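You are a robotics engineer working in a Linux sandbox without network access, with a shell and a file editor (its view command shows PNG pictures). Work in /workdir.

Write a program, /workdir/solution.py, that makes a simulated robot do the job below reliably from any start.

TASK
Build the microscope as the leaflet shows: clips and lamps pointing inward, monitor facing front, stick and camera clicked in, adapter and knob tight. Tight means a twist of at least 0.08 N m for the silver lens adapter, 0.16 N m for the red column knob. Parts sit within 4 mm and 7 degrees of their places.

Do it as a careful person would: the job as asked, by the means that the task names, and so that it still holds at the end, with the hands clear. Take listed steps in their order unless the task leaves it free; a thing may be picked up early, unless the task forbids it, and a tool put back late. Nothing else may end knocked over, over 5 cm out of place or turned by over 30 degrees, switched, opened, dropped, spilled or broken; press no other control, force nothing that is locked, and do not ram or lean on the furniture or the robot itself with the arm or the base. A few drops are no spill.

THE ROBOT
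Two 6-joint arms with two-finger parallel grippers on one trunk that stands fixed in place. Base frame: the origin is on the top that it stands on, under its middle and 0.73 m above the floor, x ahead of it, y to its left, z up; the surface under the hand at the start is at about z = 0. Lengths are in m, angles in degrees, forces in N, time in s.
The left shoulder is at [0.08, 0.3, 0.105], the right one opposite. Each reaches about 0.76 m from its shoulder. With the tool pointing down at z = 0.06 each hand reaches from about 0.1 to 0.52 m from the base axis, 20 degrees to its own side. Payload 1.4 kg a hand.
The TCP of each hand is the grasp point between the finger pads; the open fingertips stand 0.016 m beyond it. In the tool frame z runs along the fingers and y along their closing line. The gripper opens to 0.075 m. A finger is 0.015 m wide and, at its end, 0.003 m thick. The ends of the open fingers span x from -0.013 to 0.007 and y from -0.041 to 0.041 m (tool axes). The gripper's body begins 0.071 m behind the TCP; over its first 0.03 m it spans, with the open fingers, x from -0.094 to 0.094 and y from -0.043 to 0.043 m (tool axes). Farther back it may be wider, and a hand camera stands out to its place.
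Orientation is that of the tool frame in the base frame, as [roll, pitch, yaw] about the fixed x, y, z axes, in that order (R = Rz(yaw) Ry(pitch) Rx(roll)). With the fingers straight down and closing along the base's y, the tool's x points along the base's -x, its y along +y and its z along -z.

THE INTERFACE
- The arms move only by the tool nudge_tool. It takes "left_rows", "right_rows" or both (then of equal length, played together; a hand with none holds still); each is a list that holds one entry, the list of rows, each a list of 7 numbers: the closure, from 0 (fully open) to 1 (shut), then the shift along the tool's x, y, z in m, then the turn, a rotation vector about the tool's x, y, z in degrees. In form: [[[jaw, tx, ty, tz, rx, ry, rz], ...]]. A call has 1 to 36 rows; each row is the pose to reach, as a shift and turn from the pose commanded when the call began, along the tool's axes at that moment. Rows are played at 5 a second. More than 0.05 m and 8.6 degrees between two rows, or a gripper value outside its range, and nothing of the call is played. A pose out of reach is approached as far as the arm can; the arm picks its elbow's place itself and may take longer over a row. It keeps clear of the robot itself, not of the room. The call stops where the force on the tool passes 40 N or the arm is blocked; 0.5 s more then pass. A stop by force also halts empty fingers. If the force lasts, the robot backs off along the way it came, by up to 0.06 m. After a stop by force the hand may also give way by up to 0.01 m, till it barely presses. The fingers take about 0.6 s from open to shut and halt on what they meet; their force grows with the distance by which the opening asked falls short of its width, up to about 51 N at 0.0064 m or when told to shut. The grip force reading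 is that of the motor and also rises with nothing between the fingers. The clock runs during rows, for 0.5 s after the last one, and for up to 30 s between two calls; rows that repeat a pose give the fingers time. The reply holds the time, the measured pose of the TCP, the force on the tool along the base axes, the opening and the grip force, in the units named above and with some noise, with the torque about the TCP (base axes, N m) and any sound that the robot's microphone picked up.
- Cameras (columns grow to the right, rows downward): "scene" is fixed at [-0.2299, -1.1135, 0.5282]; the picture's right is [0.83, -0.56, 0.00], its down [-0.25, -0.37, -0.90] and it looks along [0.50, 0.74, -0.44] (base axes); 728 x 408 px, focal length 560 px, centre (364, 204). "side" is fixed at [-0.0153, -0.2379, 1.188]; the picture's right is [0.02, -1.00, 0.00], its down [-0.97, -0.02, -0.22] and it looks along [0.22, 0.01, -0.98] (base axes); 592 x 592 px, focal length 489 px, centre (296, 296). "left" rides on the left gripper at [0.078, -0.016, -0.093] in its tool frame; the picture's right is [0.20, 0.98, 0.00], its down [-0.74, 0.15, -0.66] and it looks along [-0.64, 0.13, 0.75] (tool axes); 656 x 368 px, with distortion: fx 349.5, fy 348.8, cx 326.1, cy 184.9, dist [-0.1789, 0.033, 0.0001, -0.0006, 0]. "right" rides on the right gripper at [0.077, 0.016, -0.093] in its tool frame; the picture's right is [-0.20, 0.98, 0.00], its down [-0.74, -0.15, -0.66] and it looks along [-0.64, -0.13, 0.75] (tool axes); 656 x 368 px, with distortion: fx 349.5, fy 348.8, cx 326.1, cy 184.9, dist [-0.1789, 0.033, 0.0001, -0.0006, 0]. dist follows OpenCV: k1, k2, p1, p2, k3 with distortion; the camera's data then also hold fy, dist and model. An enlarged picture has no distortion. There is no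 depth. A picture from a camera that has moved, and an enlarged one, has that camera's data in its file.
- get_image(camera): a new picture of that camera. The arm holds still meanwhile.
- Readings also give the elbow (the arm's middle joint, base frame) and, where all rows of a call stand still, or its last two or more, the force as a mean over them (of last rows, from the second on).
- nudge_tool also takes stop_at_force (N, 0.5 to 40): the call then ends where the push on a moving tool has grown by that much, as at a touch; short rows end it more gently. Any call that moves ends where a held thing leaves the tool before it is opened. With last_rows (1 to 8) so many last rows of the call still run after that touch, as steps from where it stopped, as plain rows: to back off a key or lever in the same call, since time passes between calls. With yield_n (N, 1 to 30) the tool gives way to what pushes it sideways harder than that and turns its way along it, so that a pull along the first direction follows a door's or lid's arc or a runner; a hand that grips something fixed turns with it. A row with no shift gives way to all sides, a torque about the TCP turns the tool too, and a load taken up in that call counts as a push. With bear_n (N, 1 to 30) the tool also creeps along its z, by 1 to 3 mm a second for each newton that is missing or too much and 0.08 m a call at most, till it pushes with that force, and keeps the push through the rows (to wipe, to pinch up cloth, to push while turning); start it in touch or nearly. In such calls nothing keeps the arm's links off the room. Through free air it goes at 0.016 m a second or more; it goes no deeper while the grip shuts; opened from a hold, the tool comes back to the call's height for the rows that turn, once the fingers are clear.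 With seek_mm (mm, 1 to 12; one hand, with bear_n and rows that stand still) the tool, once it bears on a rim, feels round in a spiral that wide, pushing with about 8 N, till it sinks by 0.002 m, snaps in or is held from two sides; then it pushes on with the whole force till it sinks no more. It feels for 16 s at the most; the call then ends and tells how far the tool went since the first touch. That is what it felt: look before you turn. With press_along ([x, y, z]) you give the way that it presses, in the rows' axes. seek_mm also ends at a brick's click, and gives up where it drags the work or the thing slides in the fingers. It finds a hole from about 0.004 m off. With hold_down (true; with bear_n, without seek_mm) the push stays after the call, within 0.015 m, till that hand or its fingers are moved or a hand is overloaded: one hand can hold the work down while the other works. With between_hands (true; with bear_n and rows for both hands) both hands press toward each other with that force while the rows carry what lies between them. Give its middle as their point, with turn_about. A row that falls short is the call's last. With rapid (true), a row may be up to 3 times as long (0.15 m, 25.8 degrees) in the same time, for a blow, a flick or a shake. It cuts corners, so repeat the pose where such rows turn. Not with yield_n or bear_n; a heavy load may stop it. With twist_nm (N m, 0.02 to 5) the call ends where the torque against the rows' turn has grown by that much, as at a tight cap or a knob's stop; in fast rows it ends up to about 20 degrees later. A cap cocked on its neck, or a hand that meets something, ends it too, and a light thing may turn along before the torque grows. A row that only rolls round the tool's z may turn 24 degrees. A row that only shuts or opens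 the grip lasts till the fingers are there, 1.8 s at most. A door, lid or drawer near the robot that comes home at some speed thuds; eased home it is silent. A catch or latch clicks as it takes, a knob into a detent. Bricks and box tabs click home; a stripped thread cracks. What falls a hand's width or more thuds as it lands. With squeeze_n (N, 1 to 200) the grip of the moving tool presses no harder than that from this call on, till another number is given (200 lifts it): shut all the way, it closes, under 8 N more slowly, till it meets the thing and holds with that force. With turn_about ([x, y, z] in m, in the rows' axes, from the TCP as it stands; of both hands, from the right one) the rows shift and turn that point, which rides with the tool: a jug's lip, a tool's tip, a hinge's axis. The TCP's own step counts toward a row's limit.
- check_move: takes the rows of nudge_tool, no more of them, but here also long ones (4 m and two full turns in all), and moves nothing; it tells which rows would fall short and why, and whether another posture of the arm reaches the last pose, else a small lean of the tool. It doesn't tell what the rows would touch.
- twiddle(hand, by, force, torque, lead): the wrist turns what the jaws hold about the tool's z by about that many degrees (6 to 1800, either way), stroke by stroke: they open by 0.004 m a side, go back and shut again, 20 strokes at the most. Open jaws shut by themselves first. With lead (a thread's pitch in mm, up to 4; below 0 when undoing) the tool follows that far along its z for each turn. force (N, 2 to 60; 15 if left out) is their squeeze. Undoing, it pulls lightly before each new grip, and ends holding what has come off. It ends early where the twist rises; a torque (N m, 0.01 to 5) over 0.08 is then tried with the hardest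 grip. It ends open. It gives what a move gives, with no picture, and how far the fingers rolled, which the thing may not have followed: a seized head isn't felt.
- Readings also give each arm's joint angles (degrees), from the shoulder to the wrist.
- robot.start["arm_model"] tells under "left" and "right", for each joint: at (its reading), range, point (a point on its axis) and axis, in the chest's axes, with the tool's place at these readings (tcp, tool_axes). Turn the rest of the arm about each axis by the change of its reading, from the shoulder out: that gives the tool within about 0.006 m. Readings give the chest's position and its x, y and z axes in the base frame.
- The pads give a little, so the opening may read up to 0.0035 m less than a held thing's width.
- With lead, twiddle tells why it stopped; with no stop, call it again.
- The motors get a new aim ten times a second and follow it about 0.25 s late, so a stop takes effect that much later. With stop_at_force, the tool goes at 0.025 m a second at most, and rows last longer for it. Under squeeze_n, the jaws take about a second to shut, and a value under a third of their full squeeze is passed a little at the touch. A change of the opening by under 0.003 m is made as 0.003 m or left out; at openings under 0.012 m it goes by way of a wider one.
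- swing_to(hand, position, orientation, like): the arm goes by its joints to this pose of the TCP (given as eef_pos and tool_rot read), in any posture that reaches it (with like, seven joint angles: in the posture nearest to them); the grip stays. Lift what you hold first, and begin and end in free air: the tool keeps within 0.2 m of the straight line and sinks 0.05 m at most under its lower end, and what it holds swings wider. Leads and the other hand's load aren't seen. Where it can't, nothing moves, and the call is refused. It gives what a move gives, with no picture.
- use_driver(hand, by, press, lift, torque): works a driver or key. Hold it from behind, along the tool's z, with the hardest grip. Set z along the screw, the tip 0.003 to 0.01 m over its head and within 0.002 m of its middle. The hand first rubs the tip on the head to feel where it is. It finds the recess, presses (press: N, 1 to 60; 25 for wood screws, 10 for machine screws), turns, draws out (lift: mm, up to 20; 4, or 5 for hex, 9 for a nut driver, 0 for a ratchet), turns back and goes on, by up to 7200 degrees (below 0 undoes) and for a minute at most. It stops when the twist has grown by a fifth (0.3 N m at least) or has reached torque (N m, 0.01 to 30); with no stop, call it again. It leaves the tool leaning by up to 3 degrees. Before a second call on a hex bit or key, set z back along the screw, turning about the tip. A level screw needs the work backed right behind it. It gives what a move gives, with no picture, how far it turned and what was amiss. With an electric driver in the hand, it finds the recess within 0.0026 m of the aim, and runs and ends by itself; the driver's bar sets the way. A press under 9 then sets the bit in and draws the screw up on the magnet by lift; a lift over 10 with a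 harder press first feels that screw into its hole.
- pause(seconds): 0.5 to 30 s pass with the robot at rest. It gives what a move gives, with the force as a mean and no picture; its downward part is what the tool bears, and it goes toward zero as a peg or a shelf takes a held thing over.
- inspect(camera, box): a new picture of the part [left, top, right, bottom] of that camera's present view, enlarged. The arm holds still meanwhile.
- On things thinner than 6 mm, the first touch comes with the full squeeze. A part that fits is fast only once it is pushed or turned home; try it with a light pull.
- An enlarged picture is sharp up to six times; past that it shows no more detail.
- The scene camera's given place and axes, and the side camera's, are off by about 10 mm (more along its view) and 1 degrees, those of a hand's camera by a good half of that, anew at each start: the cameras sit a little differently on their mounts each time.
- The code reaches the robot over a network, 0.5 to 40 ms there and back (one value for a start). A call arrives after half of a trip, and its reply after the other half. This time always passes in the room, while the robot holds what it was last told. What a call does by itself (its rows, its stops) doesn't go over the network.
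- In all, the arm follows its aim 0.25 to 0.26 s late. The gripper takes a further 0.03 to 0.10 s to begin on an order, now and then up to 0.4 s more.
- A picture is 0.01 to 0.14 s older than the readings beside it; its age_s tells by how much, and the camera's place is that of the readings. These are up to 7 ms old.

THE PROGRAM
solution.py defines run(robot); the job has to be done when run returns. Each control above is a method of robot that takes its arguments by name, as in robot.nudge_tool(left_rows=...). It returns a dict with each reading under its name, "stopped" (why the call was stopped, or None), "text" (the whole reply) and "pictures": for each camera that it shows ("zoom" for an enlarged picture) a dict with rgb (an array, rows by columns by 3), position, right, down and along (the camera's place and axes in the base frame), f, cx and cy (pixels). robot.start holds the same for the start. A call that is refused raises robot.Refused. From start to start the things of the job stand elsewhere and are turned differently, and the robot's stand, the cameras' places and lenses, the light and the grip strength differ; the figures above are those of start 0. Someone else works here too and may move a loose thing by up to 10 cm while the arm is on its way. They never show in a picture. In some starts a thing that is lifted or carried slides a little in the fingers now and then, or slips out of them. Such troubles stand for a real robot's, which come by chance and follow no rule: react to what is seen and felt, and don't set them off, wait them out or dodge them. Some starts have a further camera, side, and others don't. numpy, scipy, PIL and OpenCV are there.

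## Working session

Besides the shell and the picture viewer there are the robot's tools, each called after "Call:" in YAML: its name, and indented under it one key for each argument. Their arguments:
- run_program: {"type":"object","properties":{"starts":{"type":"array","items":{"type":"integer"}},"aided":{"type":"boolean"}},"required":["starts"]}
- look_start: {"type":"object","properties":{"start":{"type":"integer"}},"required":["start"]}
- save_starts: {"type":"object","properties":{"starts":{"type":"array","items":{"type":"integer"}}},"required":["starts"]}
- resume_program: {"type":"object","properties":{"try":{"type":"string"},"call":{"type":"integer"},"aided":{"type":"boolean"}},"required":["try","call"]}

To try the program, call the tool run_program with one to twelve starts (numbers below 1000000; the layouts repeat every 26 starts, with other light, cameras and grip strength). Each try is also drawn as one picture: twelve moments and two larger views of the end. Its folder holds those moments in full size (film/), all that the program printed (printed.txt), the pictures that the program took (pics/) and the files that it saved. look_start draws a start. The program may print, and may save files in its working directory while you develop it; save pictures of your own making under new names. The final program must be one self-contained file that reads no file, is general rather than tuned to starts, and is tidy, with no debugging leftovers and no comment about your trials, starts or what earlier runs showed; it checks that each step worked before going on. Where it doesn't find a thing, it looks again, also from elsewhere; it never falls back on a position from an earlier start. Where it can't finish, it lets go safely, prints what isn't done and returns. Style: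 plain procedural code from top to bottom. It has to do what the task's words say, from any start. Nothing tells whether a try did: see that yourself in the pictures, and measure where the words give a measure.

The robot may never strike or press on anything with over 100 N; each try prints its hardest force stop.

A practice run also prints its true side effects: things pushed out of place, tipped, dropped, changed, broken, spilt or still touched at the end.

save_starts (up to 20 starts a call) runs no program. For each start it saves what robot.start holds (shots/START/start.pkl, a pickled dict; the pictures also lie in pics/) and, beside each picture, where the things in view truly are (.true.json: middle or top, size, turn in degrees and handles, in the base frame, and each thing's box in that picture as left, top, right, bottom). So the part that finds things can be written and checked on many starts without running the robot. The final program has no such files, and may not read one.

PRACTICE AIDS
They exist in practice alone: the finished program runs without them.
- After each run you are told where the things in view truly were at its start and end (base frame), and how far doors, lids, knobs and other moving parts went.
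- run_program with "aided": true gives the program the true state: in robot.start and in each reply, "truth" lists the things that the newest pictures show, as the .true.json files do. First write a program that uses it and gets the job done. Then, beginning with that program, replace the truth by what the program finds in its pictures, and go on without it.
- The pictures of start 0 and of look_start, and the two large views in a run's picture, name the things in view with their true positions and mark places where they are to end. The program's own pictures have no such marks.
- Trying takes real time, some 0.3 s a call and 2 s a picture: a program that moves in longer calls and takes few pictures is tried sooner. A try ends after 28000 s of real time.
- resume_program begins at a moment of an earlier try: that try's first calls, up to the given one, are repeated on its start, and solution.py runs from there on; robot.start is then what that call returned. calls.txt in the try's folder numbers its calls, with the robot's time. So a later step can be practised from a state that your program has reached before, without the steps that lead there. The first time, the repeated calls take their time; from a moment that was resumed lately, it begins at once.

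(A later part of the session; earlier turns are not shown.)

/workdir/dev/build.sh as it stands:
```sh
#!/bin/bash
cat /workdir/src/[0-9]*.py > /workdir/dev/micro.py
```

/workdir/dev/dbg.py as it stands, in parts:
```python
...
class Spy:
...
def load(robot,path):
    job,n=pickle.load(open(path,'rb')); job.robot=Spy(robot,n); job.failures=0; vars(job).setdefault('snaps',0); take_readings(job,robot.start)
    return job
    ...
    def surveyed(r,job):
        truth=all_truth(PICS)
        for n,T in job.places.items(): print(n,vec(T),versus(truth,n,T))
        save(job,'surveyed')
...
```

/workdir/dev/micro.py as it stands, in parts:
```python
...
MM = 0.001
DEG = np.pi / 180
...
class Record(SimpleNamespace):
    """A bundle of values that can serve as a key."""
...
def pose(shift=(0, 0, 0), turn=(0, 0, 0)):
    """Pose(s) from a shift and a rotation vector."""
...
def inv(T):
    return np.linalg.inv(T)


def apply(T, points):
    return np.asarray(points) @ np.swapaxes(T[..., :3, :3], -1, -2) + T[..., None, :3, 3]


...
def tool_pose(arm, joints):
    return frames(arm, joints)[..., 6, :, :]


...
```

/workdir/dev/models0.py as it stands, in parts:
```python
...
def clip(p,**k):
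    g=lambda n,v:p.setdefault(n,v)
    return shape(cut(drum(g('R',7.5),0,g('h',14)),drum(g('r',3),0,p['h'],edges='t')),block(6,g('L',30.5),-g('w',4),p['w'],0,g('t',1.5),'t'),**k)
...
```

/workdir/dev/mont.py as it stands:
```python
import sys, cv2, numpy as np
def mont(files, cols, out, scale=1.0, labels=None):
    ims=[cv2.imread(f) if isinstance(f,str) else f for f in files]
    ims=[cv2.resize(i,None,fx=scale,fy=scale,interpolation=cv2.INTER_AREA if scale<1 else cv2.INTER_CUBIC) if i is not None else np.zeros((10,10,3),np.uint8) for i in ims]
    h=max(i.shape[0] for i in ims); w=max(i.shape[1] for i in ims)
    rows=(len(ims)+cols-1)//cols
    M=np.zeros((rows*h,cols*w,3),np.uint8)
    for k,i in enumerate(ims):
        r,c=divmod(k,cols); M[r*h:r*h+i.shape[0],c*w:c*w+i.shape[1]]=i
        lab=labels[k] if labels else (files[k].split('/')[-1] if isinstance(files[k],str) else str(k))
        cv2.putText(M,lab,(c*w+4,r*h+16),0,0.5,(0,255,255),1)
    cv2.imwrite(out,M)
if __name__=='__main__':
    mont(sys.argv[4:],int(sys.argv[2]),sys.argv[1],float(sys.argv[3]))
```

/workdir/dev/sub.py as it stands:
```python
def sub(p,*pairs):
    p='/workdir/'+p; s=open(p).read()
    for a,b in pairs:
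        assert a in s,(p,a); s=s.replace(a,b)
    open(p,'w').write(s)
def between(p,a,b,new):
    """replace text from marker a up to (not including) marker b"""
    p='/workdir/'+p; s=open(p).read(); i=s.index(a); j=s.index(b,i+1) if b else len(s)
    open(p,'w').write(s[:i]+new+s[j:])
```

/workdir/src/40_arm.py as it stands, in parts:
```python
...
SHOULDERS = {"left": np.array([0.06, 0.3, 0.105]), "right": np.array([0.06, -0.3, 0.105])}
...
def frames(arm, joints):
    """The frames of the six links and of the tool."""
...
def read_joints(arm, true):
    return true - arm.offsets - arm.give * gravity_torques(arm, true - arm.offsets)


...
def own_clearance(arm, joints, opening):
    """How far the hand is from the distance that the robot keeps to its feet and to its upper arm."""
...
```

```bash
cd /workdir/dev; python3 - <<'E'
from sub import *
between('src/40_arm.py','def own_clearance','def clearance','''def own_clearance(arm, joints, opening):
    """How far the hand is from the distance that the robot keeps to its feet, their soles and its upper arm."""
    guards = MM * np.array([(86, 20 if arm.hand == "right" else -20, -105, 82), (-60, 30, -80, 89), (-60, -30, -80, 89)] + [
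        (x, side * (opening / 2 + y), z, keep) for side in (1, -1)
        for x, y, z, keep in ((3, 2, 7, 71), (-29, 11, -23, 93), (-6, 27, -49, 90))])
    F = frames(arm.stated, read_joints(arm, joints))
    centres = apply(F[..., 6, :, :], guards[:, :3])
    rods = [(centres - shoulder, *rod) for shoulder in SHOULDERS.values()
            for rod in (((0, 0, -0.085), 0, 0), ((0, -0.064, -0.1), (0, 0.064, -0.1), -0.002))]
    rods.append((apply(inv(F[..., 1, :, :]), centres), 0, (0, 0, 0.264), 0.022))
    return np.min([np.linalg.norm(p - np.clip(p, low, high), axis=-1) - guards[:, 3] + slimmer
                   for p, low, high, slimmer in rods], (0, -1))


''')
E
sh build.sh; cat > own5.py <<'E'
from dbg import *
bad,good=pickle.load(open('/workdir/tmp/own.pkl','rb'))
job,n=pickle.load(open('/workdir/runs/034_start12/surveyed.pkl','rb'))
for a in job.arms.values(): a.offsets=np.zeros(6); a.give=np.zeros(6)
last=None
for run,n,h,q,o in bad:
    if q[1]<0 and o>10 and (last is None or np.abs(q-last).max()>2*DEG): print(run,n,h[0],(q/DEG).round(),round(o),round(1000*float(own_clearance(job.arms[h],q,o))))
    last=q
c=np.array([1000*float(own_clearance(job.arms[h],q,o)) for run,n,h,q,o in good])
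for i in np.argsort(c)[:20]: print(good[i][:3],(good[i][3]/DEG).round(),round(good[i][4]),c[i].round())
E
python3 own5.py
```

```text
028_start4 365 r [-11. -61.  67. -65.  -8.  -1.] 63 8
032_start44 377 r [ 53. -46.  64. -43.  35.  53.] 54 4
032_start44 379 r [ 46. -43.  68. -55.  31.  46.] 54 -1
032_start44 399 r [ 52. -46.  65. -45.  35.  52.] 53 4
032_start44 403 r [ 48. -44.  67. -51.  32.  47.] 53 0
032_start44 421 r [ 52. -46.  64. -44.  35.  52.] 53 5
032_start44 423 r [ 47. -44.  68. -54.  31.  46.] 53 -1
032_start44 445 r [ 51. -46.  65. -46.  34.  51.] 53 3
032_start44 448 r [ 49. -44.  67. -51.  33.  48.] 53 0
032_start6 219 r [  2. -36.  57. -46. -14. -36.] 13 -1
034_start12 717 r [-93. -25.  62. -19. -44.  67.] 22 -6
034_start12 1219 r [-107.  -14.   59.  -15.  -46.   59.] 24 2
034_start12 1224 r [-97. -21.  62. -16. -44.  61.] 21 -11
034_start12 1256 r [-102.  -22.   52.   -3.  -39.   61.] 22 2
034_start12 1258 r [-96. -27.  57. -11. -41.  72.] 22 -5
034_start12 1268 r [-85. -39.  53. -11. -35.  82.] 22 1
034_start13 592 r [-62. -41.  62. -28. -25. 104.] 25 0
('032_start36', 229, 'right') [ 69.  59. -38. -29. -36. 103.] 31 -22.0
('032_start36', 230, 'right') [ 69.  59. -37. -29. -36. 103.] 31 -22.0
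('032_start36', 234, 'right') [ 69.  60. -38. -28. -36. 103.] 31 -21.0
('032_start36', 231, 'right') [ 69.  59. -38. -28. -36. 103.] 31 -20.0
('032_start36', 228, 'right') [ 69.  59. -39. -28. -36. 103.] 31 -20.0
('032_start36', 233, 'right') [ 69.  60. -39. -28. -36. 103.] 31 -20.0
('032_start36', 232, 'right') [ 69.  60. -39. -28. -36. 103.] 31 -20.0
('032_start36', 235, 'right') [ 69.  60. -38. -28. -36. 103.] 13 -17.0
('034_start12', 1233, 'right') [-96. -22.  62. -16. -44.  62.] 32 -11.0
('032_start7', 733, 'right') [-84. -41.  66. -26. -41.  80.] 25 -8.0
('034_start12', 1222, 'right') [-106.  -18.   55.   -5.  -40.   50.] 21 -7.0
('032_start36', 237, 'right') [ 69.  60. -44. -22. -36. 103.] 13 -6.0
('032_start44', 452, 'right') [ 42. -40.  70. -61.  29.  42.] 38 -5.0
('032_start44', 451, 'right') [ 42. -40.  70. -61.  29.  42.] 53 -4.0
('032_start44', 450, 'right') [ 42. -40.  70. -61.  29.  42.] 53 -4.0
('032_start6', 222, 'right') [ -1. -41.  52. -35. -15. -38.] 31 -4.0
('034_start12', 1234, 'right') [-108.  -18.   54.   -4.  -39.   48.] 32 -4.0
('034_start12', 1279, 'right') [-80. -28.  66. -27. -44.  95.] 22 -3.0
('034_start12', 1277, 'right') [-83. -27.  65. -26. -44.  92.] 22 -3.0
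('034_start12', 1262, 'right') [-85. -30.  63. -23. -43.  89.] 32 -3.0
```

```bash
cd /workdir/dev; python3 - <<'E'
from dbg import *
bad,good=pickle.load(open('/workdir/tmp/own.pkl','rb'))
for run,n,h,q,o in good:
    if (run,n) in(('032_start36',229),('032_start36',235)):
        a=Record(foot=pose(SHOULDERS[h])); T=tool_pose(a,q)
        g=MM * np.array([(86, 20, -105, 82), (-60, 30, -80, 89), (-60, -30, -80, 89)] + [(x, side * (o / 2 + y), z, keep) for side in (1, -1) for x, y, z, keep in ((3, 2, 7, 71), (-29, 11, -23, 93), (-6, 27, -49, 90))])
        c=apply(T,g[:,:3]); print((c*1000).round())
        p=c-SHOULDERS['left']; print(((np.linalg.norm(p-np.clip(p,(0,-.064,-.1),(0,.064,-.1)),axis=1)-g[:,3])*1000).round())
E
```

```text
[[130. 264. 158.]
 [222. 218.  51.]
 [190. 166.  52.]
 [127. 260.  19.]
 [169. 245.  24.]
 [175. 261.  58.]
 [109. 230.  20.]
 [142. 200.  25.]
 [131. 188.  59.]]
[ 87.  80.  66.  -2.  18.  37. -20.  -2.  12.]
[[130. 265. 160.]
 [221. 219.  53.]
 [190. 167.  54.]
 [122. 253.  21.]
 [164. 238.  26.]
 [170. 254.  60.]
 [113. 239.  21.]
 [146. 208.  26.]
 [135. 197.  61.]]
[ 88.  80.  66.  -7.  13.  33. -15.  -0.  12.]
```

```bash
cd /workdir/dev; python3 - <<'E'
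from sub import *
between('src/40_arm.py','def own_clearance','def clearance','''def own_clearance(arm, joints, opening):
    """How far the hand is from the distance that the robot keeps to its feet and to its upper arm."""
    guards = MM * np.array([(86, 20 if arm.hand == "right" else -20, -105, 82), (-60, 30, -80, 89), (-60, -30, -80, 89)] + [
        (x, side * (opening / 2 + y), z, keep) for side in (1, -1)
        for x, y, z, keep in ((3, 2, 7, 71), (-29, 11, -23, 93), (-6, 27, -49, 90))])
    F = frames(arm.stated, read_joints(arm, joints))
    centres, keep = apply(F[..., 6, :, :], guards[:, :3]), guards[:, 3]
    rods = [(apply(inv(F[..., 1, :, :]), centres), 0, (0, 0, 0.264), keep - 0.022)]
    for shoulder in SHOULDERS.values():
        rods += [(centres - shoulder, (0, 0, -0.085), 0, keep),
                 (centres[..., :1, :] - shoulder, (0, -0.064, -0.1), (0, 0.064, -0.1), 0.084)]
    return np.min([(np.linalg.norm(p - np.clip(p, low, high), axis=-1) - least).min(-1) for p, low, high, least in rods], 0)


''')
E
sh build.sh; python3 own5.py | tail -20 | head -8; cat cl2.py; for r in ../runs/034_* ../runs/032_*; do echo $r; grep -E "CLIP|turned" $r/log.txt | sed 's/true err=.*yaw=/t/; s/CLIP//; s/ clip//' | tr -s ' \n' ' '; echo; done
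```

```text
('034_start12', 1233, 'right') [-96. -22.  62. -16. -44.  62.] 32 -11.0
('032_start7', 733, 'right') [-84. -41.  66. -26. -41.  80.] 25 -8.0
('034_start12', 1222, 'right') [-106.  -18.   55.   -5.  -40.   50.] 21 -7.0
('032_start44', 452, 'right') [ 42. -40.  70. -61.  29.  42.] 38 -5.0
('032_start44', 451, 'right') [ 42. -40.  70. -61.  29.  42.] 53 -4.0
('032_start44', 450, 'right') [ 42. -40.  70. -61.  29.  42.] 53 -4.0
('032_start6', 222, 'right') [ -1. -41.  52. -35. -15. -38.] 31 -4.0
('034_start12', 1234, 'right') [-108.  -18.   54.   -4.  -39.   48.] 32 -4.0
from dbg import *
for run in sys.argv[1:]:
  for st in ('before11','before14'):
    job,n=pickle.load(open(f'/workdir/runs/{run}/{st}.pkl','rb'))
    if st=='before14': job.places['monitor']=job.places['bracket']@LEAFLET[14].seat
    for name,step_ in zip(job.done[1:3],LEAFLET[1:3]):
        goal=job.places['base']@step_.seat; place=goal@at(yaw=6); job.places[job.done[1]]=job.places['base']@LEAFLET[1].seat
        around, tilt, lean = DEG * job.rng.uniform((0, -100, -12), (360, 100, 12), (8000, 3)).T
        grips = (pose(12 * MM * UP, np.outer(around, UP)) @ pose(turn=np.outer(lean, (1, 0, 0))) @ pose(turn=np.outer(tilt, (0, 1, 0))) @ FINGERS_DOWN @ pose(-PAD))
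        opening, others = 22, {other: T for other, T in job.places.items() if other != name}
        grips = above_floor(grips, 0, opening); line=f'{run[-7:]} {st[-2:]} y{step_.seat[1,3]*1000:+.0f}'
        for arm in job.arms.values():
            c=strain(arm, np.array([place, goal])[:, None] @ grips, opening, others, 0).max(0) + np.abs(lean)
            ok=np.flatnonzero(np.isfinite(c)); line+=f' | {arm.hand[0]} n={len(ok)}'
            if len(ok):
                q=joints_for(arm,goal@grips[ok]); qb=joints_for(arm,backed(goal@grips[ok],0.035)); own=np.minimum(own_clearance(arm,q,22),own_clearance(arm,qb,22))
                for sel in (own>-1,own>0.02):
                    if sel.any():
                        i=np.flatnonzero(sel)[c[ok][sel].argmin()]; line+=f' [{c[ok][i]:.2f} z{(goal@grips[ok[i]])[:3,2].round(1)} q{(q[i]/DEG).round(0)} own{own[i]*1000:.0f}]'.replace('  ',' ').replace('. ',' ')
                        if own[i]>0.02: break
        print(line)
../runs/034_start12
 [255] second -1.0 t0.9 [258] first -2.5 t1.9 [668] second -5.9 t4.9 [688] turned second [690] second -99.5 t98.9 [693] second -99.1 t98.9 [696] second -99.9 t98.9 [699] second -99.1 t98.9 [702] second -99.3 t98.9 [705] second -99.3 t98.9 [708] second -99.5 t98.9 [711] first 4.5 t-4.1 [728] first 4.0 t-4.1 [1173] second -99.3 t98.9 [1175] second -98.8 t98.9 [1181] second -98.7 t98.9 [1188] second -99.3 t98.9 [1194] second -98.5 t98.9 [1196] second -99.3 t98.9 [1198] second -97.8 t98.9 [1200] second -98.5 t98.9 [1202] first 5.1 t-5.1 [1218] turned first [1220] first 5.3 t-5.1 [1237] first 5.7 t-5.1 [1253] turned first [1255] first -6.2 t6.9 [1264] first -13.2 t13.9 [1275] first -16.2 t16.9 [1290] turned first [1292] first 0.2 t0.9 
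../runs/034_start13
 [198] second -0.6 t0.4 [201] first 1.1 t-0.6 [572] second -2.7 t2.4 [575] first 6.1 t-5.6 [591] turned first [593] first -1.4 t1.4 [938] second -2.9 t2.4 [940] first -0.4 t1.4 
../runs/034_start14
 [233] first -2.3 t2.2 [236] second -1.5 t1.2 [575] first -1.3 t1.2 [577] second -0.4 t0.2 [986] first 0.9 t-1.8 [988] second 2.3 t-1.8 
../runs/034_start16
 [213] first -1.5 t0.9 [215] second -1.1 t0.9 [605] first -2.4 t1.9 [608] second 3.3 t-3.1 [1043] first -2.3 t1.9 [1045] second 3.6 t-3.1 
../runs/034_start17
 [231] second -2.3 t2.1 [233] first -0.9 t1.1 
../runs/034_start19
 [250] second -2.5 t2.0 [252] first -1.9 t2.0 [611] second -4.1 t4.0 [614] first 0.9 t0.0 [1007] second -4.5 t4.0 [1009] first 0.4 t0.0 
../runs/034_start37
 [194] second -1.3 t1.4 [197] first -1.3 t1.4 [535] second -0.8 t0.4 [537] first -4.6 t5.4 [554] turned first [557] first -4.3 t5.4 
../runs/034_start47
 [224] second -1.5 t0.8 [226] first -0.6 t0.8 [628] second 0.2 t-1.2 [630] first 1.9 t-1.2 [1034] second -6.2 t5.8 [1051] turned second [1053] second 1.5 t-2.2 [1055] first 6.0 t-5.2 [1075] turned first [1078] first 0.3 t-0.2 
../runs/032_start11

../runs/032_start27
 [211] second -10.0 t10.0 [223] turned second -10.0 [225] second -0.1 t0.0 [227] first 0.9 t-1.0 [821] second -0.1 t0.0 [823] first 1.0 t-1.0 [857] second 0.2 t0.0 [859] first 1.7 t-1.0 [1182] second 0.4 t0.0 [1184] first 1.4 t-1.0 
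../runs/032_start36
 [258] second -0.9 t0.9 [260] first -2.7 t2.9 [274] turned first -2.7 [276] first 6.8 t-7.1 [296] turned first 6.8 [298] first -3.0 t3.9 [312] turned first -3.0 [314] first -8.1 t7.9 [329] turned first -8.1 [331] first -1.1 t0.9 [716] second -1.2 t0.9 [718] first -4.0 t3.9 [750] second -1.5 t0.9 [752] first -3.8 t3.9 [1173] second -1.5 t0.9 [1175] first -3.5 t3.9 
../runs/032_start44
 [205] first -0.5 t-0.2 [207] second -2.5 t2.8 [645] first 1.9 t-2.2 [647] second -4.0 t3.8 [693] first 1.7 t-2.2 [695] second -2.8 t3.8 [1046] first 0.9 t-2.2 [1048] second -3.0 t3.8 
../runs/032_start6
 [196] second 35.9 t115.2 [208] turned second 35.9 [210] second 59.2 t159.2 [222] turned second 59.2 [224] second 59.9 t167.2 [237] turned second 59.9 [239] second 59.9 t-133.8 [252] turned second 59.9 [254] second 75.2 t-74.8 [268] turned second 75.2 [271] first 2.6 t-2.8 [283] turned first 2.6 [285] first 0.6 t0.2 [639] second -2.8 t2.2 [641] first 2.8 t-1.8 [701] second -2.9 t2.2 [703] first 2.2 t-1.8 [1149] second -3.3 t2.2 [1151] first 2.4 t-1.8 
../runs/032_start7
 [225] first -1.4 t0.9 [228] second 39.2 t-39.1 [241] turned second 39.2 [243] second 2.7 t-2.1 [255] turned second 2.7 [257] second -1.4 t0.9 [618] first -5.2 t4.9 [628] first -6.4 t4.9 [643] turned first -6.4 [646] first 1.3 t-2.1 [648] second 3.0 t-3.1 [716] first -1.5 t0.9 [718] second 6.1 t-5.1 [733] turned second 6.1 [735] second -10.9 t10.9 [748] turned second -10.9 [750] second 0.3 t-0.1 [1095] first -1.3 t-0.1 [1097] second 0.5 t-0.1 
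../runs/032_start8
 [199] second -2.6 t3.2 [213] turned second -2.6 [215] second 0.1 t-0.8 [217] first -1.3 t2.2 [559] second 0.4 t-0.8 [561] first -1.5 t2.2 [592] second -0.1 t-0.8 [594] first -1.3 t2.2 [916] second 0.3 t-0.8 [918] first -1.2 t2.2 
../runs/032_start9
```

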